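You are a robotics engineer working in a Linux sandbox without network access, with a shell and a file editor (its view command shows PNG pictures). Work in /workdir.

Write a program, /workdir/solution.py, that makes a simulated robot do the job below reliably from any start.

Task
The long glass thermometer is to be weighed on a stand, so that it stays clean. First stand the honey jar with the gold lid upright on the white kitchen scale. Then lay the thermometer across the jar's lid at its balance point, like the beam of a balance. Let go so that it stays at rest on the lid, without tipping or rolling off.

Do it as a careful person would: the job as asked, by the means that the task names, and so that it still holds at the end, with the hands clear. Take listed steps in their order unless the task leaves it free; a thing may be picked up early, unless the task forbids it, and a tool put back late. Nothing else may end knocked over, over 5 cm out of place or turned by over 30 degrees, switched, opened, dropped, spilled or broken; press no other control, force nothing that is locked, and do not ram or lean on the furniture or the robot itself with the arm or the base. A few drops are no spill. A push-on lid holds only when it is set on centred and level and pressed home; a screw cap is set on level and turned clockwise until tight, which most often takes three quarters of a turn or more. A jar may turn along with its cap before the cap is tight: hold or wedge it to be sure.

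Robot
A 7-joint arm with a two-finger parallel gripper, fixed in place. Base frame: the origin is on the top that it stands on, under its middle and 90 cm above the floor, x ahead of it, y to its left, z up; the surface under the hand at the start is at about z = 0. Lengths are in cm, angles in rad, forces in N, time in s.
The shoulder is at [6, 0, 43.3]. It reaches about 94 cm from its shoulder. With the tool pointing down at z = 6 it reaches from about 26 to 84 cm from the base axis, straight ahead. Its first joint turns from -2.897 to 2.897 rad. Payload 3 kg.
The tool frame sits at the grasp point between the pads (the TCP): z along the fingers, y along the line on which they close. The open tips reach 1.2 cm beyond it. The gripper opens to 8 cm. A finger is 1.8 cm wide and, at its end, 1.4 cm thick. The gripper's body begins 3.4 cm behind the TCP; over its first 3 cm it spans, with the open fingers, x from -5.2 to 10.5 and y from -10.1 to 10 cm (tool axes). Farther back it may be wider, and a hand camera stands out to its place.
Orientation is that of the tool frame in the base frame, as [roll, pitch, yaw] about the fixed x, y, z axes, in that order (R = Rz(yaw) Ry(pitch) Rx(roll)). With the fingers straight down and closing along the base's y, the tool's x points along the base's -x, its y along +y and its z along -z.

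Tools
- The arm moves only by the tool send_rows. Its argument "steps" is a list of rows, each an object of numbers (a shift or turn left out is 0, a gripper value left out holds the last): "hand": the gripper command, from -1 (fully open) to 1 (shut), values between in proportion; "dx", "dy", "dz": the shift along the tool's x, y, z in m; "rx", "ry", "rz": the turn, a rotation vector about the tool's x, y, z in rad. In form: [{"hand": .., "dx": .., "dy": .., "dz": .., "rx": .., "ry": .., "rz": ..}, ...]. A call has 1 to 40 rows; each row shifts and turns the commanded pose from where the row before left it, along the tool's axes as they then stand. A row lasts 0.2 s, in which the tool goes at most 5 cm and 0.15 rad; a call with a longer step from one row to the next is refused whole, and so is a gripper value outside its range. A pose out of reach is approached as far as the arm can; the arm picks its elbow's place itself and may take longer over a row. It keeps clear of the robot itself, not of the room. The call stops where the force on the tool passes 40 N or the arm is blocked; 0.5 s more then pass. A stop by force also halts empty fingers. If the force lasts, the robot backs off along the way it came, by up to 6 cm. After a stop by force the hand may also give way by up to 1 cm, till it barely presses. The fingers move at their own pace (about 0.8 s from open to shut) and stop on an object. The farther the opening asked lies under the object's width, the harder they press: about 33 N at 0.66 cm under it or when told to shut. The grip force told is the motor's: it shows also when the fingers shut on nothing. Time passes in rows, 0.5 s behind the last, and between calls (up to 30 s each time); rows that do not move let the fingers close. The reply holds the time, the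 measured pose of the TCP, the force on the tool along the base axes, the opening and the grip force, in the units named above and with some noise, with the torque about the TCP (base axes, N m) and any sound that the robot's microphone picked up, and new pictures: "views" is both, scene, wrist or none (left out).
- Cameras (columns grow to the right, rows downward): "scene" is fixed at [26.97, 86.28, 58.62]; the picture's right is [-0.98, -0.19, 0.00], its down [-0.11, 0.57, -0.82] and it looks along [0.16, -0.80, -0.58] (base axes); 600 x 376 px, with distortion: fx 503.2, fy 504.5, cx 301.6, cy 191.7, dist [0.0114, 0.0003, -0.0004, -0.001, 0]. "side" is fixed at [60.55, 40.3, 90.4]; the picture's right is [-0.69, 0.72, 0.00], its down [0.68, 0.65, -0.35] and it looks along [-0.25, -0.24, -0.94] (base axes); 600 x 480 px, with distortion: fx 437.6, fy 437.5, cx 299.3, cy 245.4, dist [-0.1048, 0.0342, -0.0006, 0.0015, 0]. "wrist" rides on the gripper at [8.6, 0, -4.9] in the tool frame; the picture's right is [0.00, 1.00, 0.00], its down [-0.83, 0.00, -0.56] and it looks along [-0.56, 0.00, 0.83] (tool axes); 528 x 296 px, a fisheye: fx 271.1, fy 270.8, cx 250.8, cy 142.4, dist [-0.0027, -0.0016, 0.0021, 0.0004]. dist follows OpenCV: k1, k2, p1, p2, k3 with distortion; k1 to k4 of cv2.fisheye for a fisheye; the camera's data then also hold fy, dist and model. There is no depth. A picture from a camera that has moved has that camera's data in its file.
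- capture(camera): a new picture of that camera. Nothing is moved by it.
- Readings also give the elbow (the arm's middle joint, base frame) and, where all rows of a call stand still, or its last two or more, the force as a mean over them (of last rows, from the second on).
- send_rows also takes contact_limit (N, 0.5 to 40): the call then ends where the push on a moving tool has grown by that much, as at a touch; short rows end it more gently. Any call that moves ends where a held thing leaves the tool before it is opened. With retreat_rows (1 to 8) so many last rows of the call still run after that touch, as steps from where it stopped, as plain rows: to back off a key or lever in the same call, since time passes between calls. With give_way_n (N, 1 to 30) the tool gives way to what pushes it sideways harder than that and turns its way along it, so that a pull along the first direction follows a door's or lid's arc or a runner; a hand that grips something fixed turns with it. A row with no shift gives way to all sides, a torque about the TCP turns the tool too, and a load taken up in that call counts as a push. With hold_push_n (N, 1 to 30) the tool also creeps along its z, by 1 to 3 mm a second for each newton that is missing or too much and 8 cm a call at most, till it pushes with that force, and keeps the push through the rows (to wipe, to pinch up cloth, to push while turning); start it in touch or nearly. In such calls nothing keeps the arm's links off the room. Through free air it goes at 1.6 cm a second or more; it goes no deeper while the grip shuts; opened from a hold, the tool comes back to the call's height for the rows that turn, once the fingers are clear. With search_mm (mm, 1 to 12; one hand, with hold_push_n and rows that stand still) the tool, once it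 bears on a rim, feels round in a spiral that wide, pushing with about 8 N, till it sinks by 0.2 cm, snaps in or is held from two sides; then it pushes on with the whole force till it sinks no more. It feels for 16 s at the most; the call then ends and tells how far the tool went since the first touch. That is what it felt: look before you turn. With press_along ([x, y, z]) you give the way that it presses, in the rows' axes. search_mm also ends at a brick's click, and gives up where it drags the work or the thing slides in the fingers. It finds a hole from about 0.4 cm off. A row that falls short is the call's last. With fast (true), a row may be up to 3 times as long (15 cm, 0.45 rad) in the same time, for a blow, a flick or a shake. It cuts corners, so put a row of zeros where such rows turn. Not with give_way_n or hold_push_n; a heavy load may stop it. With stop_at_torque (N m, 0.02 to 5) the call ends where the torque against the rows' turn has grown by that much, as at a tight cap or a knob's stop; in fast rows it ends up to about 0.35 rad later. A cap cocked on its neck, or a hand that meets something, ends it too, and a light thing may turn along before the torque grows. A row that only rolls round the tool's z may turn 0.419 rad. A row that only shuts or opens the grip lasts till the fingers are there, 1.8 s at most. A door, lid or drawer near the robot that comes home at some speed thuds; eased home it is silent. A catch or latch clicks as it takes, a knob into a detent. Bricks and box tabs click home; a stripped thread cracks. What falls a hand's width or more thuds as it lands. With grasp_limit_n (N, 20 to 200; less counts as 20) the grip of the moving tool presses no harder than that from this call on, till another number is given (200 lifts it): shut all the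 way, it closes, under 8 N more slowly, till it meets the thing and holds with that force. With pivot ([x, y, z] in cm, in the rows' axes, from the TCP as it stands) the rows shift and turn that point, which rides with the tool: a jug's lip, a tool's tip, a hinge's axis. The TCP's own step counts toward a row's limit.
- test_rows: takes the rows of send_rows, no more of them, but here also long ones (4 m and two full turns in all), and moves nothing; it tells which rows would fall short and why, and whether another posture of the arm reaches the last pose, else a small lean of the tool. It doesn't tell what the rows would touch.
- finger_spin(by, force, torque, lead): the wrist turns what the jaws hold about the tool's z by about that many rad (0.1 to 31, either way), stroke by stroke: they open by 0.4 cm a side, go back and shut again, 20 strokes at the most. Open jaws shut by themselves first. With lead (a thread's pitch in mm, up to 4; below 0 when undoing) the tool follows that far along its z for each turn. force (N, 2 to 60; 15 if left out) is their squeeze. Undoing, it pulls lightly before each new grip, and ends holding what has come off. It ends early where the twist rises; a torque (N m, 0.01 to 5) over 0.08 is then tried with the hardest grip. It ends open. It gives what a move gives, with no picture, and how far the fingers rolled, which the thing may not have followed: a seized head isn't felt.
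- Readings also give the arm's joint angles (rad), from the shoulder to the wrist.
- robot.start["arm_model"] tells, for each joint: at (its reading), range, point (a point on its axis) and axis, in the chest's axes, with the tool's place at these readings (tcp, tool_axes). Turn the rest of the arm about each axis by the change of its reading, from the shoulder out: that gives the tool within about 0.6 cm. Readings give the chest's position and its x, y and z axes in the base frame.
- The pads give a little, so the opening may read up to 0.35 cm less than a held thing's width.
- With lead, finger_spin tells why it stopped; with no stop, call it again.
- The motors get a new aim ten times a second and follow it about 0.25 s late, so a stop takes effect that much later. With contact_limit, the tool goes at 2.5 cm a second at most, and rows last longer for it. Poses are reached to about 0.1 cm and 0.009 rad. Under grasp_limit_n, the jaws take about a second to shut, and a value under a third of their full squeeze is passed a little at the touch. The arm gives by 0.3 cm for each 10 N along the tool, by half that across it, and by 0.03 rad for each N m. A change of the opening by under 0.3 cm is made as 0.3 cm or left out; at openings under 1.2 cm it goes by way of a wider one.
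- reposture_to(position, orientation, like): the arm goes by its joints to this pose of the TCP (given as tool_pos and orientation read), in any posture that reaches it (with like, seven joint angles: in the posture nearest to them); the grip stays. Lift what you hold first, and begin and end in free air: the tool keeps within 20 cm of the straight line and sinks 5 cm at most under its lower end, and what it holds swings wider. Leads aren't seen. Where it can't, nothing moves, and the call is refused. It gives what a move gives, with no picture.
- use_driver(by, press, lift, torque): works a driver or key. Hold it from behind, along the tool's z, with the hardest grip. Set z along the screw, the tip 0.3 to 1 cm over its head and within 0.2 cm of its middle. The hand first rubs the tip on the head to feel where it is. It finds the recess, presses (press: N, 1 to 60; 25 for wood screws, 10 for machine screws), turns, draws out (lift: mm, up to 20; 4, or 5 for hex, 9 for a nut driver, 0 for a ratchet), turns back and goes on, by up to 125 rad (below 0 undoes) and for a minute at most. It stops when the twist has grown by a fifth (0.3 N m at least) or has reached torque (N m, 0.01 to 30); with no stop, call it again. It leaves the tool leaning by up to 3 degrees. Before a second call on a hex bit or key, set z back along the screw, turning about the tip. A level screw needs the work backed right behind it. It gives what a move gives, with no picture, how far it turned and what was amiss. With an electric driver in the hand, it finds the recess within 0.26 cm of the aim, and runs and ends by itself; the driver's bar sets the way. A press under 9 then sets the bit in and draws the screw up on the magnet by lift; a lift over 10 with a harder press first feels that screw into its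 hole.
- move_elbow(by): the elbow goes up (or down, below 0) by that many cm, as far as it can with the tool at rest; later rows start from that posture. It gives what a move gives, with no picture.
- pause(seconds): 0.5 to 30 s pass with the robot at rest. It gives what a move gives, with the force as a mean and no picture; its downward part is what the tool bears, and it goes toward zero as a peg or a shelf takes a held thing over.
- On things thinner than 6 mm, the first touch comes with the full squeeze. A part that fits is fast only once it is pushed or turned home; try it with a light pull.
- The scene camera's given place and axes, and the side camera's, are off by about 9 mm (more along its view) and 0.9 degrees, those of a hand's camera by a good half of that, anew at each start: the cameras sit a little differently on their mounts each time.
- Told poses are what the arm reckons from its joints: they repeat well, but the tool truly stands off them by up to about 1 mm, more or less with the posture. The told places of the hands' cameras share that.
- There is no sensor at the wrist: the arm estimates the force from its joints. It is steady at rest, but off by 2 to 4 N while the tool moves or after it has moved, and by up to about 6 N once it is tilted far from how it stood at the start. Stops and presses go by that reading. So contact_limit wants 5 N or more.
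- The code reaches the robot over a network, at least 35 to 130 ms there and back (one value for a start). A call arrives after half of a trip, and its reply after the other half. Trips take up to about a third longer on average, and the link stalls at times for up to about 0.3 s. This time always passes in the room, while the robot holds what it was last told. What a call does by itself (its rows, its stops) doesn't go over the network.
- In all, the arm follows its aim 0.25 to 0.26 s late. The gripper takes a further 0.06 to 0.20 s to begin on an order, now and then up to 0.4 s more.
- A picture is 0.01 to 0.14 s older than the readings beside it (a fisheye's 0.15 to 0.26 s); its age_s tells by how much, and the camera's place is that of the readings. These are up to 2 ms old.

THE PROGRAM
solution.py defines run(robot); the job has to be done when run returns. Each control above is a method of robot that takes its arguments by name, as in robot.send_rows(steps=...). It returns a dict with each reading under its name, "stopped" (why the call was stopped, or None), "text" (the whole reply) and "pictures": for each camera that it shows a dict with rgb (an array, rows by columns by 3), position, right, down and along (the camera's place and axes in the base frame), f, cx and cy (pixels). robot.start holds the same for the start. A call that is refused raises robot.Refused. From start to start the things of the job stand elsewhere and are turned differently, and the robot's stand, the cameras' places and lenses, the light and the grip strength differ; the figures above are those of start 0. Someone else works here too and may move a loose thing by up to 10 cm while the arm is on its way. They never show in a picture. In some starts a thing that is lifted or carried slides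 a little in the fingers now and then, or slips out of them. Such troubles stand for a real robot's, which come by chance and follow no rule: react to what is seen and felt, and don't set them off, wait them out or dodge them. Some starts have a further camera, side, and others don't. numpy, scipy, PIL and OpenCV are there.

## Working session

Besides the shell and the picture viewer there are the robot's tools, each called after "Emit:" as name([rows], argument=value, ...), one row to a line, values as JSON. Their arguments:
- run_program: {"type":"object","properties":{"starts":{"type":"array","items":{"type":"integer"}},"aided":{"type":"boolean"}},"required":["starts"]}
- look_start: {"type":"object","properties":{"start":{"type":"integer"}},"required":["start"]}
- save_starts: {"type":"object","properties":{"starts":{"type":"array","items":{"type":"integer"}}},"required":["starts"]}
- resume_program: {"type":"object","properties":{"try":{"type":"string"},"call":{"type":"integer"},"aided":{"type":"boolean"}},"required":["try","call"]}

Start 0 reads:
clock: 0.0
tool_pos: [48.69, 24.84, 26.19]
orientation: [-3.141, 0.0, 3.14]
ft_force: [0.0, 0.0, 0.0]
ft_torque: [0.0, 0.0, 0.0]
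finger_gap: 8.0
grasp_force: 0.2
joint angles: [0.508, 0.117, 0.019, 2.417, -0.003, 0.607, 0.531]
elbow: [16.32, 5.92, 73.7]
chest position: [0.01, -0.01, 43.28]
chest axes: [[1.0, 0.0002, 0.0], [-0.0002, 1.0, 0.0], [0.0, 0.0, 1.0]]
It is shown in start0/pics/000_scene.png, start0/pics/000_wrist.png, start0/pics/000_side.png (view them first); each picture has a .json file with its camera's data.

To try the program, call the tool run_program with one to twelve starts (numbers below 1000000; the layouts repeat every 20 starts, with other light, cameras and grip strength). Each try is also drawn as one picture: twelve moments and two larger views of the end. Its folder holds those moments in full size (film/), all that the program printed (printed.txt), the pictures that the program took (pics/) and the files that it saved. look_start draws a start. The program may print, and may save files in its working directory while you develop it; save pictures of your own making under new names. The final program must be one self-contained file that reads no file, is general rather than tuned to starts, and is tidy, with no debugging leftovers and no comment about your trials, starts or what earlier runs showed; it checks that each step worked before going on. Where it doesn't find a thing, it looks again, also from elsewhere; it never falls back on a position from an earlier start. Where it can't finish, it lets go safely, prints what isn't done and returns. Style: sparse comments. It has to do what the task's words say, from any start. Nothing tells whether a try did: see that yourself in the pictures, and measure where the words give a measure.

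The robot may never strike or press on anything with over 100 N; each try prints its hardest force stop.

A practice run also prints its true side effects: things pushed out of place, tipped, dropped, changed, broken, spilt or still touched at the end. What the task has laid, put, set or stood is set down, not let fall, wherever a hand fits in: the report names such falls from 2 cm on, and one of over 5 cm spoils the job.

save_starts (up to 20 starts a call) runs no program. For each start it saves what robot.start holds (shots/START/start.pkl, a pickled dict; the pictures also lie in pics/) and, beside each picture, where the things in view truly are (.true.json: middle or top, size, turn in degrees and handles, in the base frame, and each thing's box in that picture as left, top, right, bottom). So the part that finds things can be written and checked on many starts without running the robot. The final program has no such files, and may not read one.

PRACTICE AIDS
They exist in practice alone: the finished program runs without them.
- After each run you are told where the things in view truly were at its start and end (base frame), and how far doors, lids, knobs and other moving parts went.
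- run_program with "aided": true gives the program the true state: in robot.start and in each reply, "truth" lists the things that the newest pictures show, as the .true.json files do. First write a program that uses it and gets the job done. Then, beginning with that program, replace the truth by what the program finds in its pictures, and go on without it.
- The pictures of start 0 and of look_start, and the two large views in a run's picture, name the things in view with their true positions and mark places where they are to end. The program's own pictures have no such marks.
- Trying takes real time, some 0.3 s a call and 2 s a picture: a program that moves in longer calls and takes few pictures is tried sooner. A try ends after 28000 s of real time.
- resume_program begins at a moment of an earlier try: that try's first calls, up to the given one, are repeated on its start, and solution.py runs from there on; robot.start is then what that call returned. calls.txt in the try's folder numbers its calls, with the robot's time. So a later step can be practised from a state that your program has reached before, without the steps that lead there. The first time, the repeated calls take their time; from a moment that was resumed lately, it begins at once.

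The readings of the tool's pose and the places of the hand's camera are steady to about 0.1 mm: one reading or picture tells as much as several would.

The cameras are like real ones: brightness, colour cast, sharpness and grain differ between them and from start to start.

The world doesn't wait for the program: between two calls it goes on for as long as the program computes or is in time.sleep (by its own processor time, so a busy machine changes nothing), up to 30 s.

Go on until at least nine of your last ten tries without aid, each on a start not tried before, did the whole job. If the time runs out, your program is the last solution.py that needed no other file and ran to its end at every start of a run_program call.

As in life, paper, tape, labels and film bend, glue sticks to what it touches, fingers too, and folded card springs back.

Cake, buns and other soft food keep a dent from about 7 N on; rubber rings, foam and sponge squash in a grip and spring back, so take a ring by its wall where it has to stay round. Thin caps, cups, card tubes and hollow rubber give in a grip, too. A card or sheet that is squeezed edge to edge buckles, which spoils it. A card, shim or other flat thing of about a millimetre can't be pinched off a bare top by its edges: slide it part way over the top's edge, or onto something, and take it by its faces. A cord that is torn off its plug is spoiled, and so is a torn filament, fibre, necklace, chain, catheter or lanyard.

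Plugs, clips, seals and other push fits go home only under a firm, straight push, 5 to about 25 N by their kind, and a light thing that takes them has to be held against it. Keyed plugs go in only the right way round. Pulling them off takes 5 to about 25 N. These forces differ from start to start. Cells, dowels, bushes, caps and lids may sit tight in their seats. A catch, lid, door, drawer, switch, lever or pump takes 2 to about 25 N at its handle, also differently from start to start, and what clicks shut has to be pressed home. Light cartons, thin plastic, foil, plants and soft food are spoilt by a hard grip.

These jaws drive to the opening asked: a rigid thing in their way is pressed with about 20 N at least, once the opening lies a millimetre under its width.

```bash
cd /workdir; ls -laR . | head -50; cat start0/pics/*.json
```

```text
.:
total 16
drwxr-xr-x  4 agent agent 4096 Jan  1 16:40 .
drwxr-xr-x 22 root  root  4096 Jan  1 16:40 ..
drwxr-xr-x  2 agent agent 4096 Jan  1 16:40 pics
drwxr-xr-x  3 agent agent 4096 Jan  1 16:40 start0

./pics:
total 8
drwxr-xr-x 2 agent agent 4096 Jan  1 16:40 .
drwxr-xr-x 4 agent agent 4096 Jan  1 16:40 ..

./start0:
total 12
drwxr-xr-x 3 agent agent 4096 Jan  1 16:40 .
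drwxr-xr-x 4 agent agent 4096 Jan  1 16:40 ..
drwxr-xr-x 2 agent agent 4096 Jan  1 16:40 pics

./start0/pics:
total 1160
drwxr-xr-x 2 agent agent   4096 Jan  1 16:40 .
drwxr-xr-x 3 agent agent   4096 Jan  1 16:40 ..
-rw-r--r-- 1 agent agent    273 Jan  1  1970 000_scene.json
-rw-r--r-- 1 agent agent 393202 Jan  1  1970 000_scene.png
-rw-r--r-- 1 agent agent    272 Jan  1  1970 000_side.json
-rw-r--r-- 1 agent agent 518748 Jan  1  1970 000_side.png
-rw-r--r-- 1 agent agent    270 Jan  1  1970 000_wrist.json
-rw-r--r-- 1 agent agent 251207 Jan  1  1970 000_wrist.png
{"position": [26.97, 86.28, 58.62], "right": [-0.9811, -0.1936, 0.0], "down": [-0.1118, 0.5666, -0.8164], "along": [0.1581, -0.8009, -0.5775], "f": 503.2, "cx": 301.6, "cy": 191.7, "fy": 504.5, "dist": [0.0114, 0.0003, -0.0004, -0.001, 0], "model": "radial", "age_s": 0.07}{"position": [60.55, 40.3, 90.4], "right": [-0.6901, 0.7237, 0.0], "down": [0.6788, 0.6472, -0.3469], "along": [-0.2511, -0.2394, -0.9379], "f": 437.6, "cx": 299.3, "cy": 245.4, "fy": 437.5, "dist": [-0.1048, 0.0342, -0.0006, 0.0015, 0], "model": "radial", "age_s": 0.106}{"position": [40.12, 24.93, 31.13], "right": [0.0011, 1.0, -0.0006], "down": [0.8275, -0.0005, 0.5615], "along": [0.5615, -0.0011, -0.8275], "f": 271.1, "cx": 250.8, "cy": 142.4, "fy": 270.8, "dist": [-0.0027, -0.0016, 0.0021, 0.0004], "model": "fisheye", "age_s": 0.23}
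```

View /workdir/start0/pics/000_scene.png

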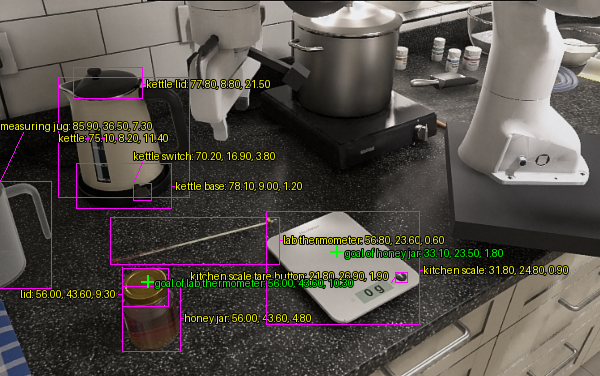

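View /workdir/start0/pics/000_wrist.png

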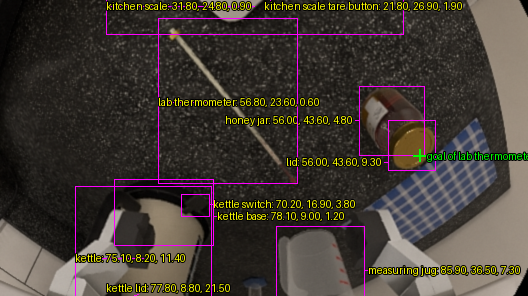

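View /workdir/start0/pics/000_side.png

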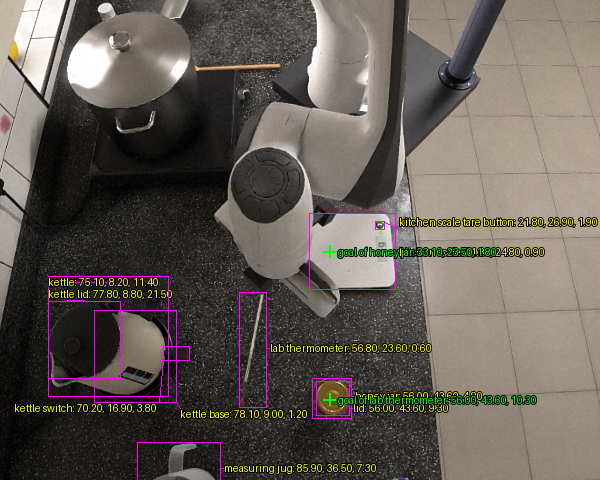

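Emit:
save_starts(starts=[0,1,2,3,4,5,6,7,8,9,10,11,12,13,14,15,16,17,18,19])

```text
shots/0: start.pkl, pics/000_scene.true.json, pics/000_wrist.true.json, pics/000_side.true.json
shots/1: start.pkl, pics/000_scene.true.json, pics/000_wrist.true.json, pics/000_side.true.json
shots/2: start.pkl, pics/000_scene.true.json, pics/000_wrist.true.json, pics/000_side.true.json
shots/3: start.pkl, pics/000_scene.true.json, pics/000_wrist.true.json, pics/000_side.true.json
shots/4: start.pkl, pics/000_scene.true.json, pics/000_wrist.true.json, pics/000_side.true.json
shots/5: start.pkl, pics/000_scene.true.json, pics/000_wrist.true.json, pics/000_side.true.json
shots/6: start.pkl, pics/000_scene.true.json, pics/000_wrist.true.json, pics/000_side.true.json
shots/7: start.pkl, pics/000_scene.true.json, pics/000_wrist.true.json, pics/000_side.true.json
shots/8: start.pkl, pics/000_scene.true.json, pics/000_wrist.true.json, pics/000_side.true.json
shots/9: start.pkl, pics/000_scene.true.json, pics/000_wrist.true.json, pics/000_side.true.json
shots/10: start.pkl, pics/000_scene.true.json, pics/000_wrist.true.json, pics/000_side.true.json
shots/11: start.pkl, pics/000_scene.true.json, pics/000_wrist.true.json, pics/000_side.true.json
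shots/12: start.pkl, pics/000_scene.true.json, pics/000_wrist.true.json, pics/000_side.true.json
shots/13: start.pkl, pics/000_scene.true.json, pics/000_wrist.true.json, pics/000_side.true.json
shots/14: start.pkl, pics/000_scene.true.json, pics/000_wrist.true.json, pics/000_side.true.json
shots/15: start.pkl, pics/000_scene.true.json, pics/000_wrist.true.json, pics/000_side.true.json
shots/16: start.pkl, pics/000_scene.true.json, pics/000_wrist.true.json, pics/000_side.true.json
shots/17: start.pkl, pics/000_scene.true.json, pics/000_wrist.true.json, pics/000_side.true.json
shots/18: start.pkl, pics/000_scene.true.json, pics/000_wrist.true.json, pics/000_side.true.json
shots/19: start.pkl, pics/000_scene.true.json, pics/000_wrist.true.json, pics/000_side.true.json
```

```bash
cd /workdir; ls -R shots | head -40; nproc; free -g; python3 -c "import cv2, scipy, numpy; print(cv2.__version__, scipy.__version__, numpy.__version__)"; python3 --version; pip list 2>/dev/null | head -50
```

```text
shots:
0
1
10
11
12
13
14
15
16
17
18
19
2
3
4
5
6
7
8
9

shots/0:
pics
start.pkl

shots/0/pics:
000_scene.json
000_scene.png
000_scene.true.json
000_side.json
000_side.png
000_side.true.json
000_wrist.json
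000_wrist.png
000_wrist.true.json

shots/1:
pics
start.pkl
2
               total        used        free      shared  buff/cache   available
Mem:               3           0           3           0           0           3
Swap:              0           0           0
4.12.0 1.16.1 2.3.5
Python 3.13.15
```

```bash
cd /workdir; cat shots/0/pics/000_scene.true.json; echo; python3 -c "
import pickle
d=pickle.load(open('shots/0/start.pkl','rb'))
for k,v in d.items():
    if k=='pictures':
        for c,p in v.items(): print(c,{a:(b if a!='rgb' else b.shape) for a,b in p.items()})
    else: print(k,repr(v))
"
```

```text
{"time_s": 0.0, "things": [{"name": "honey jar", "centre": [56.0, 43.6, 4.8], "size": [7.0, 7.0, 9.6], "yaw": 49.0, "tilt": 0, "foot_top_z": [0.0, 9.6], "box": [122, 286, 180, 351]}, {"name": "kitchen scale pan", "top": [33.1, 23.5, 1.8], "size": [14.6, 14.0], "yaw": -135.0}, {"name": "lab thermometer", "centre": [56.8, 23.6, 0.6], "size": [30.0, 1.1, 1.1], "yaw": -145.0, "tilt": 0, "foot_top_z": [0.0, 1.1], "box": [110, 217, 279, 264]}, {"name": "lid", "centre": [56.0, 43.6, 9.3], "size": [6.0, 5.9, 1.4], "yaw": 49.0, "tilt": 0, "foot_top_z": [8.6, 10.0], "box": [122, 268, 168, 306]}, {"name": "kitchen scale", "centre": [31.8, 24.8, 0.9], "size": [17.0, 22.0, 1.8], "yaw": -135.0, "tilt": 0, "foot_top_z": [0.0, 1.8], "box": [266, 211, 419, 324]}, {"name": "kettle switch", "centre": [70.2, 16.9, 3.8], "handles": [[69.9, 17.2, 4.2]], "moves": "turns", "axis": [-0.71, -0.71, 0.0], "pivot": [73.0, 14.1, 3.8], "now": 0.0, "shut_open": [0.0, 14.0], "box": [133, 183, 151, 200]}, {"name": "kettle lid", "centre": [77.8, 8.8, 21.5], "handles": [[79.3, 9.3, 23.8]], "moves": "turns", "axis": [0.26, -0.97, 0.0], "pivot": [72.2, 7.4, 21.5], "now": -0.0, "shut_open": [0.0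, 82.0], "box": [73, 67, 142, 98]}, {"name": "kitchen scale tare button", "centre": [21.8, 26.9, 1.9], "handles": [[21.8, 26.9, 2.1]], "moves": "slides", "axis": [0.0, 0.0, -1.0], "now": -0.0, "shut_open": [0.0, 0.2], "box": [395, 272, 407, 282]}, {"name": "kettle", "centre": [75.1, 8.2, 11.4], "size": [21.9, 15.6, 19.6], "yaw": -165.0, "tilt": 0, "foot_top_z": [1.6, 21.2], "handles": [[66.0, 5.7, 12.9]], "box": [58, 77, 189, 197]}, {"name": "kettle base", "centre": [78.1, 9.0, 1.2], "size": [17.9, 17.9, 2.3], "yaw": -165.0, "tilt": 0, "foot_top_z": [0.0, 2.3], "box": [76, 163, 171, 208]}, {"name": "measuring jug", "centre": [85.9, 36.5, 7.3], "size": [17.3, 12.0, 14.5], "yaw": -135.0, "tilt": 0, "foot_top_z": [0.0, 14.5], "handles": [[80.3, 30.8, 8.0]], "box": [-4, 181, 51, 288]}]}
stopped None
text 'clock: 0.0\ntool_pos: [48.69, 24.84, 26.19]\norientation: [-3.141, 0.0, 3.14]\nft_force: [0.0, 0.0, 0.0]\nft_torque: [0.0, 0.0, 0.0]\nfinger_gap: 8.0\ngrasp_force: 0.2\njoint angles: [0.508, 0.117, 0.019, 2.417, -0.003, 0.607, 0.531]\nelbow: [16.32, 5.92, 73.7]\nchest position: [0.01, -0.01, 43.28]\nchest axes: [[1.0, 0.0002, 0.0], [-0.0002, 1.0, 0.0], [0.0, 0.0, 1.0]]'
clock 0.0
tool_pos [48.69, 24.84, 26.19]
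orientation [-3.141, 0.0, 3.14]
ft_force [0.0, 0.0, 0.0]
ft_torque [0.0, 0.0, 0.0]
finger_gap 8.0
grasp_force 0.2
joint angles [0.508, 0.117, 0.019, 2.417, -0.003, 0.607, 0.531]
elbow [16.32, 5.92, 73.7]
chest position [0.01, -0.01, 43.28]
chest axes [[1.0, 0.0002, 0.0], [-0.0002, 1.0, 0.0], [0.0, 0.0, 1.0]]
scene {'position': array([26.97, 86.28, 58.62]), 'right': array([-0.9811, -0.1936,  0.    ]), 'down': array([-0.1118,  0.5666, -0.8164]), 'along': array([ 0.1581, -0.8009, -0.5775]), 'f': 503.2, 'cx': 301.6, 'cy': 191.7, 'fy': 504.5, 'dist': array([ 0.0114,  0.0003, -0.0004, -0.001 ,  0.    ]), 'model': 'radial', 'age_s': 0.07, 'rgb': (376, 600, 3)}
wrist {'position': array([40.12, 24.93, 31.13]), 'right': array([ 1.1e-03,  1.0e+00, -6.0e-04]), 'down': array([ 8.275e-01, -5.000e-04,  5.615e-01]), 'along': array([ 0.5615, -0.0011, -0.8275]), 'f': 271.1, 'cx': 250.8, 'cy': 142.4, 'fy': 270.8, 'dist': array([-0.0027, -0.0016,  0.0021,  0.0004]), 'model': 'fisheye', 'age_s': 0.23, 'rgb': (296, 528, 3)}
side {'position': array([60.55, 40.3 , 90.4 ]), 'right': array([-0.6901,  0.7237,  0.    ]), 'down': array([ 0.6788,  0.6472, -0.3469]), 'along': array([-0.2511, -0.2394, -0.9379]), 'f': 437.6, 'cx': 299.3, 'cy': 245.4, 'fy': 437.5, 'dist': array([-0.1048,  0.0342, -0.0006,  0.0015,  0.    ]), 'model': 'radial', 'age_s': 0.106, 'rgb': (480, 600, 3)}
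arm_model {'at': [0.50702, 0.11711, 0.01937, 2.41676, -0.00401, 0.60755, 0.53075], 'range': [[-2.86234, 2.86234], [-1.72788, 1.72788], [-2.86234, 2.86234], [0.10472, 3.03687], [-2.86234, 2.86234], [-0.57596, 3.12414], [-3.64774, 2.07694]], 'point': [[6.0, 0.0, 0.0], [6.0, 0.0, 0.0], [9.23, 1.79, 31.39], [16.31, 5.91, 30.42], [41.1, 20.38, 3.61], [41.1, 20.38, 3.61], [48.69, 24.82, -7.09]], 'axis': [[0.0, 0.0, 1.0], [-0.4856, 0.8742, 0.0], [0.1022, 0.0568, 0.9931], [-0.5022, 0.8647, 0.0023], [0.4928, 0.2883, -0.821], [-0.505, 0.8631, 0.0], [0.0001, 0.0001, -1.0]], 'slides': [False, False, False, False, False, False, False], 'tcp': [48.7, 24.82, -17.09], 'tool_axes': [[-1.0, 0.0014, -0.0001], [0.0014, 1.0, 0.0001], [0.0001, 0.0001, -1.0]]}
```

```bash
cd /workdir; python3 -c "
import pickle,json,glob
for s in range(20):
    d=pickle.load(open(f'shots/{s}/start.pkl','rb'))
    print(s,d['tool_pos'],d['orientation'],{c:(p['position'],p['rgb'].shape) for c,p in d['pictures'].items()})
"
```

```text
0 [48.69, 24.84, 26.19] [-3.141, 0.0, 3.14] {'scene': (array([26.97, 86.28, 58.62]), (376, 600, 3)), 'wrist': (array([40.12, 24.93, 31.13]), (296, 528, 3)), 'side': (array([60.55, 40.3 , 90.4 ]), (480, 600, 3))}
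1 [47.04, 5.87, 29.66] [3.142, -0.002, -3.14] {'scene': (array([10.32, 54.08, 77.74]), (376, 600, 3)), 'wrist': (array([38.5 ,  5.8 , 34.58]), (296, 528, 3)), 'side': (array([ 69.17,  44.23, 122.68]), (480, 600, 3))}
2 [26.03, 42.29, 28.68] [3.141, 0.0, 3.141] {'scene': (array([ 35.1 , -30.92,  72.96]), (376, 600, 3)), 'wrist': (array([17.4 , 42.36, 33.6 ]), (296, 528, 3)), 'side': (array([44.07, 51.96, 90.02]), (480, 600, 3))}
3 [48.8, 27.46, 30.35] [-3.141, 0.0, 3.141] {'scene': (array([  3.79, 108.23,  84.29]), (376, 600, 3)), 'wrist': (array([40.27, 27.37, 35.23]), (296, 528, 3)), 'side': (array([ 51.07,   1.26, 131.94]), (480, 600, 3))}
4 [28.87, 34.51, 32.15] [-3.142, 0.0, -3.139] {'scene': (array([80.26, 51.85, 81.39]), (376, 600, 3)), 'wrist': (array([20.22, 34.54, 37.1 ]), (296, 528, 3)), 'side': (array([36.6 , 11.02, 95.2 ]), (480, 600, 3))}
5 [9.44, 41.39, 24.33] [3.141, 0.0, 3.142] {'scene': (array([98.12, 48.21, 60.33]), (376, 600, 3)), 'wrist': (array([ 0.84, 41.3 , 29.24]), (296, 528, 3)), 'side': (array([21.14, 45.92, 94.61]), (480, 600, 3))}
6 [26.51, 38.09, 29.49] [-3.141, 0.0, -3.142] {'scene': (array([-18.36,  91.43,  80.23]), (376, 600, 3)), 'wrist': (array([17.93, 38.03, 34.42]), (296, 528, 3)), 'side': (array([52.62, 26.41, 91.32]), (480, 600, 3))}
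7 [48.34, -4.93, 32.63] [3.141, 0.002, -3.138] {'scene': (array([  8.44,  77.86, 112.23]), (376, 600, 3)), 'wrist': (array([39.72, -5.04, 37.53]), (296, 528, 3)), 'side': (array([28.57, 18.87, 96.56]), (480, 600, 3))}
8 [10.23, 47.73, 27.18] [3.141, 0.0, 3.142] {'scene': (array([-6.95, 83.08, 73.24]), (376, 600, 3)), 'wrist': (array([ 1.7 , 47.76, 32.1 ]), (296, 528, 3)), 'side': (array([ 51.36,  31.47, 101.8 ]), (480, 600, 3))}
9 [51.01, -13.01, 28.61] [3.141, -0.002, 3.141] {'scene': (array([53.37, 81.53, 62.69]), (376, 600, 3)), 'wrist': (array([ 42.49, -12.97,  33.54]), (296, 528, 3)), 'side': (array([18.34, 19.82, 93.37]), (480, 600, 3))}
10 [32.42, 31.84, 34.09] [3.142, 0.0, -3.14] {'scene': (array([89.97, 50.52, 73.84]), (376, 600, 3)), 'wrist': (array([23.73, 31.8 , 38.99]), (296, 528, 3)), 'side': (array([43.6 ,  5.58, 95.25]), (480, 600, 3))}
11 [48.45, -2.67, 27.64] [3.14, 0.002, 3.138] {'scene': (array([65.76, 79.59, 73.33]), (376, 600, 3)), 'wrist': (array([39.8 , -2.73, 32.51]), (296, 528, 3)), 'side': (array([28.04, 15.04, 97.86]), (480, 600, 3))}
12 [11.72, 53.91, 30.45] [3.14, 0.002, 3.14] {'scene': (array([ 18.26, 107.24,  58.69]), (376, 600, 3)), 'wrist': (array([ 3.08, 53.85, 35.37]), (296, 528, 3)), 'side': (array([ 47.29,  38.89, 103.09]), (480, 600, 3))}
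13 [41.97, 24.36, 33.86] [3.142, 0.0, -3.141] {'scene': (array([-14.03,  55.64,  60.  ]), (376, 600, 3)), 'wrist': (array([33.29, 24.33, 38.8 ]), (296, 528, 3)), 'side': (array([ 28.14,  58.28, 125.23]), (480, 600, 3))}
14 [46.55, 1.86, 28.71] [3.141, 0.0, -3.141] {'scene': (array([ 8.04, 54.74, 77.21]), (376, 600, 3)), 'wrist': (array([38.04,  1.89, 33.64]), (296, 528, 3)), 'side': (array([65.78, 27.68, 90.28]), (480, 600, 3))}
15 [11.56, 54.51, 32.41] [3.141, 0.0, -3.141] {'scene': (array([ 39.75, -34.29,  72.  ]), (376, 600, 3)), 'wrist': (array([ 3.03, 54.52, 37.32]), (296, 528, 3)), 'side': (array([ 11.42,  16.08, 100.58]), (480, 600, 3))}
16 [48.71, 11.63, 29.77] [3.141, 0.0, 3.141] {'scene': (array([80.79, 52.62, 80.62]), (376, 600, 3)), 'wrist': (array([40.4 , 11.53, 34.31]), (296, 528, 3)), 'side': (array([ 24.79,  38.43, 127.55]), (480, 600, 3))}
17 [24.56, 41.83, 23.67] [-3.14, 0.0, 3.14] {'scene': (array([88.71, 61.06, 57.68]), (376, 600, 3)), 'wrist': (array([15.96, 41.96, 28.63]), (296, 528, 3)), 'side': (array([38.12, 44.86, 89.52]), (480, 600, 3))}
18 [55.96, -2.19, 24.89] [3.141, 0.0, -3.141] {'scene': (array([ 7.95, 46.91, 82.92]), (376, 600, 3)), 'wrist': (array([47.27, -2.18, 29.83]), (296, 528, 3)), 'side': (array([ 14.02,   7.73, 128.85]), (480, 600, 3))}
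19 [44.04, 10.27, 34.05] [3.141, 0.0, 3.141] {'scene': (array([-10.76,  36.96,  73.99]), (376, 600, 3)), 'wrist': (array([35.37, 10.26, 38.96]), (296, 528, 3)), 'side': (array([52.12, 49.98, 92.6 ]), (480, 600, 3))}
```

```bash
cd /workdir; mkdir -p dev; cat > dev/sum.py <<'E'
import pickle,json,glob,numpy as np,cv2
for s in range(20):
    T={}
    for f in glob.glob(f'shots/{s}/pics/*.true.json'):
        for t in json.load(open(f))['things']: T[t['name']]=t
    print('==',s, [k for k in T if k not in('honey jar','lid','lab thermometer','kitchen scale','kitchen scale pan','kitchen scale tare button')])
    for k in ['honey jar','lid','lab thermometer','kitchen scale','kitchen scale pan']:
        t=T.get(k)
        if t: print('  ',k,t.get('centre',t.get('top')),t['size'],t['yaw'],t.get('foot_top_z'))
for cam in ['scene','side','wrist']:
    ims=[pickle.load(open(f'shots/{s}/start.pkl','rb'))['pictures'][cam]['rgb'].copy() for s in range(20)]
    for i,im in enumerate(ims): cv2.putText(im,str(i),(5,25),0,0.9,(255,255,0),2)
    for j in range(0,20,9):
        sub=ims[j:j+9]
        while len(sub)%3: sub.append(np.zeros_like(ims[0]))
        cv2.imwrite(f'dev/m_{cam}_{j}.png',np.vstack([np.hstack(sub[k:k+3]) for k in range(0,len(sub),3)])[:,:,::-1])
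E
python3 dev/sum.py
```

```text
== 0 ['kettle switch', 'kettle lid', 'kettle', 'kettle base', 'measuring jug']
   honey jar [56.0, 43.6, 4.8] [7.0, 7.0, 9.6] 49.0 [0.0, 9.6]
   lid [56.0, 43.6, 9.3] [6.0, 5.9, 1.4] 49.0 [8.6, 10.0]
   lab thermometer [56.8, 23.6, 0.6] [30.0, 1.1, 1.1] -145.0 [0.0, 1.1]
   kitchen scale [31.8, 24.8, 0.9] [17.0, 22.0, 1.8] -135.0 [0.0, 1.8]
   kitchen scale pan [33.1, 23.5, 1.8] [14.6, 14.0] -135.0 None
== 1 ['kettle lid', 'stock pot lid', 'kettle', 'kettle switch', 'stock pot', 'induction plate', 'kettle base', 'induction plate plug']
   honey jar [51.7, 38.3, 4.8] [7.0, 7.0, 9.6] -93.0 [0.0, 9.6]
   lid [51.7, 38.3, 9.3] [6.0, 5.9, 1.4] -93.0 [8.6, 10.0]
   lab thermometer [54.3, 15.8, 0.6] [30.0, 1.1, 1.1] 23.0 [0.0, 1.1]
   kitchen scale [31.8, 24.8, 0.9] [17.0, 22.0, 1.8] -135.0 [0.0, 1.8]
   kitchen scale pan [33.1, 23.5, 1.8] [14.6, 14.0] -135.0 None
== 2 []
   honey jar [53.7, 37.8, 4.8] [7.0, 7.0, 9.6] 118.0 [0.0, 9.6]
   lid [53.7, 37.8, 9.3] [6.0, 5.9, 1.4] 118.0 [8.6, 10.0]
   lab thermometer [58.5, 23.1, 0.6] [30.0, 1.1, 1.1] 69.0 [0.0, 1.1]
   kitchen scale [31.8, 24.8, 0.9] [17.0, 22.0, 1.8] -135.0 [0.0, 1.8]
   kitchen scale pan [33.1, 23.5, 1.8] [14.6, 14.0] -135.0 None
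== 3 ['kettle lid', 'kettle switch', 'kettle']
   honey jar [61.9, 45.2, 4.8] [7.0, 7.0, 9.6] 113.0 [0.0, 9.6]
   lid [61.9, 45.2, 9.3] [6.0, 5.9, 1.4] 113.0 [8.6, 10.0]
   lab thermometer [57.6, 19.3, 0.6] [30.0, 1.1, 1.1] -116.0 [0.0, 1.1]
   kitchen scale [31.8, 24.8, 0.9] [17.0, 22.0, 1.8] -135.0 [0.0, 1.8]
   kitchen scale pan [33.1, 23.5, 1.8] [14.6, 14.0] -135.0 None
== 4 []
   honey jar [56.0, 50.9, 4.8] [7.0, 7.0, 9.6] -118.0 [0.0, 9.6]
   lid [56.0, 50.9, 9.3] [6.0, 5.9, 1.4] -118.0 [8.6, 10.0]
   lab thermometer [55.1, 22.6, 0.6] [30.0, 1.1, 1.1] -135.0 [0.0, 1.1]
   kitchen scale [31.8, 24.8, 0.9] [17.0, 22.0, 1.8] -135.0 [0.0, 1.8]
   kitchen scale pan [33.1, 23.5, 1.8] [14.6, 14.0] -135.0 None
== 5 []
   honey jar [57.2, 43.1, 4.8] [7.0, 7.0, 9.6] 171.0 [0.0, 9.6]
   lid [57.2, 43.1, 9.3] [6.0, 5.9, 1.4] 171.0 [8.6, 10.0]
   lab thermometer [56.4, 25.3, 0.6] [30.0, 1.1, 1.1] 29.0 [0.0, 1.1]
   kitchen scale [31.8, 24.7, 0.9] [17.0, 22.0, 1.8] -135.0 [0.0, 1.8]
   kitchen scale pan [33.1, 23.5, 1.8] [14.6, 14.0] -135.0 None
== 6 []
   honey jar [54.4, 38.3, 4.8] [7.0, 7.0, 9.6] -54.0 [0.0, 9.6]
   lid [54.4, 38.3, 9.3] [6.0, 5.9, 1.4] -54.0 [8.6, 10.0]
   lab thermometer [52.6, 27.3, 0.6] [30.0, 1.1, 1.1] 143.0 [0.0, 1.1]
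   kitchen scale [31.8, 24.8, 0.9] [17.0, 22.0, 1.8] -135.0 [0.0, 1.8]
   kitchen scale pan [33.1, 23.5, 1.8] [14.6, 14.0] -135.0 None
== 7 ['stock pot lid', 'stock pot', 'induction plate', 'induction plate plug', 'kettle lid', 'induction plate heat dial', 'induction plate cord', 'kettle']
   honey jar [65.3, 47.7, 4.8] [7.0, 7.0, 9.6] 113.0 [0.0, 9.6]
   lid [65.3, 47.7, 9.3] [6.0, 5.9, 1.4] 113.0 [8.6, 10.0]
   lab thermometer [56.6, 22.4, 0.6] [30.0, 1.1, 1.1] 37.0 [0.0, 1.1]
   kitchen scale pan [36.6, 27.0, 1.8] [14.6, 14.0] -135.0 None
== 8 []
   honey jar [48.6, 41.4, 4.8] [7.0, 7.0, 9.6] -70.0 [0.0, 9.6]
   lid [48.6, 41.4, 9.3] [6.0, 5.9, 1.4] -70.0 [8.6, 10.0]
   lab thermometer [61.1, 21.2, 0.6] [30.0, 1.1, 1.1] -133.0 [0.0, 1.1]
   kitchen scale [31.8, 24.7, 0.9] [17.0, 22.0, 1.8] -135.0 [0.0, 1.8]
   kitchen scale pan [33.1, 23.5, 1.8] [14.6, 14.0] -135.0 None
== 9 ['stock pot lid', 'stock pot', 'induction plate plug', 'induction plate', 'induction plate cord', 'kettle lid', 'kettle', 'induction plate heat dial', 'kettle switch', 'kettle base']
   honey jar [54.9, 40.2, 4.8] [7.0, 7.0, 9.6] -142.0 [0.0, 9.6]
   lid [54.9, 40.2, 9.3] [6.0, 5.9, 1.4] -142.0 [8.6, 10.0]
   lab thermometer [60.0, 18.7, 0.6] [30.0, 1.1, 1.1] -130.0 [0.0, 1.1]
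   kitchen scale pan [33.1, 23.5, 1.8] [14.6, 14.0] -135.0 None
== 10 []
   honey jar [55.3, 45.3, 4.8] [7.0, 7.0, 9.6] 130.0 [0.0, 9.6]
   lid [55.3, 45.3, 9.3] [6.0, 5.9, 1.4] 130.0 [8.6, 10.0]
   lab thermometer [58.7, 19.0, 0.6] [30.0, 1.1, 1.1] -152.0 [0.0, 1.1]
   kitchen scale [31.8, 24.8, 0.9] [17.0, 22.0, 1.8] -135.0 [0.0, 1.8]
   kitchen scale pan [33.1, 23.5, 1.8] [14.6, 14.0] -135.0 None
== 11 ['stock pot lid', 'stock pot', 'kettle lid', 'kettle', 'induction plate', 'induction plate plug', 'kettle switch', 'induction plate cord', 'induction plate heat dial', 'kettle base']
   honey jar [57.9, 51.1, 4.8] [7.0, 7.0, 9.6] -157.0 [0.0, 9.6]
   lid [57.9, 51.1, 9.3] [6.0, 5.9, 1.4] -157.0 [8.6, 10.0]
   lab thermometer [59.1, 23.5, 0.6] [30.0, 1.1, 1.1] -128.0 [0.0, 1.1]
   kitchen scale [31.8, 24.8, 0.9] [17.0, 22.0, 1.8] -135.0 [0.0, 1.8]
   kitchen scale pan [33.1, 23.5, 1.8] [14.6, 14.0] -135.0 None
== 12 []
   honey jar [52.5, 47.2, 4.8] [7.0, 7.0, 9.6] 137.0 [0.0, 9.6]
   lid [52.5, 47.2, 9.3] [6.0, 5.9, 1.4] 137.0 [8.6, 10.0]
   lab thermometer [63.1, 19.9, 0.6] [30.0, 1.1, 1.1] -133.0 [0.0, 1.1]
   kitchen scale pan [36.6, 27.0, 1.8] [14.6, 14.0] -135.0 None
== 13 ['kettle lid', 'kettle switch']
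   honey jar [55.6, 47.1, 4.8] [7.0, 7.0, 9.6] 103.0 [0.0, 9.6]
   lid [55.6, 47.1, 9.3] [6.0, 5.9, 1.4] 103.0 [8.6, 10.0]
   lab thermometer [55.7, 17.8, 0.6] [30.0, 1.1, 1.1] -116.0 [0.0, 1.1]
   kitchen scale [31.8, 24.8, 0.9] [17.0, 22.0, 1.8] -135.0 [0.0, 1.8]
   kitchen scale pan [33.1, 23.5, 1.8] [14.6, 14.0] -135.0 None
== 14 ['stock pot lid', 'kettle lid', 'stock pot', 'kettle', 'kettle switch', 'induction plate', 'induction plate plug', 'induction plate heat dial', 'kettle base', 'induction plate cord']
   honey jar [54.2, 39.9, 4.8] [7.0, 7.0, 9.6] -49.0 [0.0, 9.6]
   lid [54.2, 39.9, 9.3] [6.0, 5.9, 1.4] -49.0 [8.6, 10.0]
   lab thermometer [56.4, 16.8, 0.6] [30.0, 1.1, 1.1] 56.0 [0.0, 1.1]
   kitchen scale [31.8, 24.8, 0.9] [17.0, 22.0, 1.8] -135.0 [0.0, 1.8]
   kitchen scale pan [33.1, 23.5, 1.8] [14.6, 14.0] -135.0 None
== 15 []
   honey jar [50.1, 45.0, 4.8] [7.0, 7.0, 9.6] -37.0 [0.0, 9.6]
   lid [50.1, 45.0, 9.3] [6.0, 5.9, 1.4] -37.0 [8.6, 10.0]
   lab thermometer [57.8, 20.4, 0.6] [30.0, 1.1, 1.1] -135.0 [0.0, 1.1]
   kitchen scale pan [33.1, 23.5, 1.8] [14.6, 14.0] -135.0 None
== 16 ['kettle lid', 'stock pot lid', 'kettle switch', 'kettle', 'stock pot', 'induction plate', 'kettle base']
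   honey jar [59.5, 44.8, 4.8] [7.0, 7.0, 9.6] 113.0 [0.0, 9.6]
   lid [59.5, 44.8, 9.3] [6.0, 5.9, 1.4] 113.0 [8.6, 10.0]
   lab thermometer [57.6, 19.6, 0.6] [30.0, 1.1, 1.1] 51.0 [0.0, 1.1]
   kitchen scale [35.3, 28.3, 0.9] [17.0, 22.0, 1.8] -135.0 [0.0, 1.8]
   kitchen scale pan [36.6, 27.0, 1.8] [14.6, 14.0] -135.0 None
== 17 []
   honey jar [50.9, 42.7, 4.8] [7.0, 7.0, 9.6] -110.0 [0.0, 9.6]
   lid [50.9, 42.7, 9.3] [6.0, 5.9, 1.4] -110.0 [8.6, 10.0]
   lab thermometer [56.7, 20.6, 0.6] [30.0, 1.1, 1.1] -104.0 [0.0, 1.1]
   kitchen scale [31.8, 24.7, 0.9] [17.0, 22.0, 1.8] -135.0 [0.0, 1.8]
   kitchen scale pan [33.1, 23.5, 1.8] [14.6, 14.0] -135.0 None
== 18 ['kettle lid', 'kettle', 'stock pot lid', 'induction plate plug', 'kettle switch', 'stock pot', 'induction plate cord', 'kettle base', 'induction plate']
   honey jar [57.3, 43.5, 4.8] [7.0, 7.0, 9.6] -167.0 [0.0, 9.6]
   lid [57.3, 43.5, 9.3] [6.0, 5.9, 1.4] -167.0 [8.6, 10.0]
   lab thermometer [58.3, 25.0, 0.6] [30.0, 1.1, 1.1] -127.0 [0.0, 1.1]
   kitchen scale [31.8, 24.8, 0.9] [17.0, 22.0, 1.8] -135.0 [0.0, 1.8]
   kitchen scale pan [33.1, 23.5, 1.8] [14.6, 14.0] -135.0 None
== 19 ['kettle lid', 'stock pot lid', 'kettle switch', 'kettle', 'stock pot']
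   honey jar [61.1, 44.1, 4.8] [7.0, 7.0, 9.6] 45.0 [0.0, 9.6]
   lid [61.1, 44.1, 9.3] [6.0, 5.9, 1.4] 45.0 [8.6, 10.0]
   lab thermometer [61.4, 19.1, 0.6] [30.0, 1.1, 1.1] -128.0 [0.0, 1.1]
   kitchen scale [31.8, 24.8, 0.9] [17.0, 22.0, 1.8] -135.0 [0.0, 1.8]
   kitchen scale pan [33.1, 23.5, 1.8] [14.6, 14.0] -135.0 None
```

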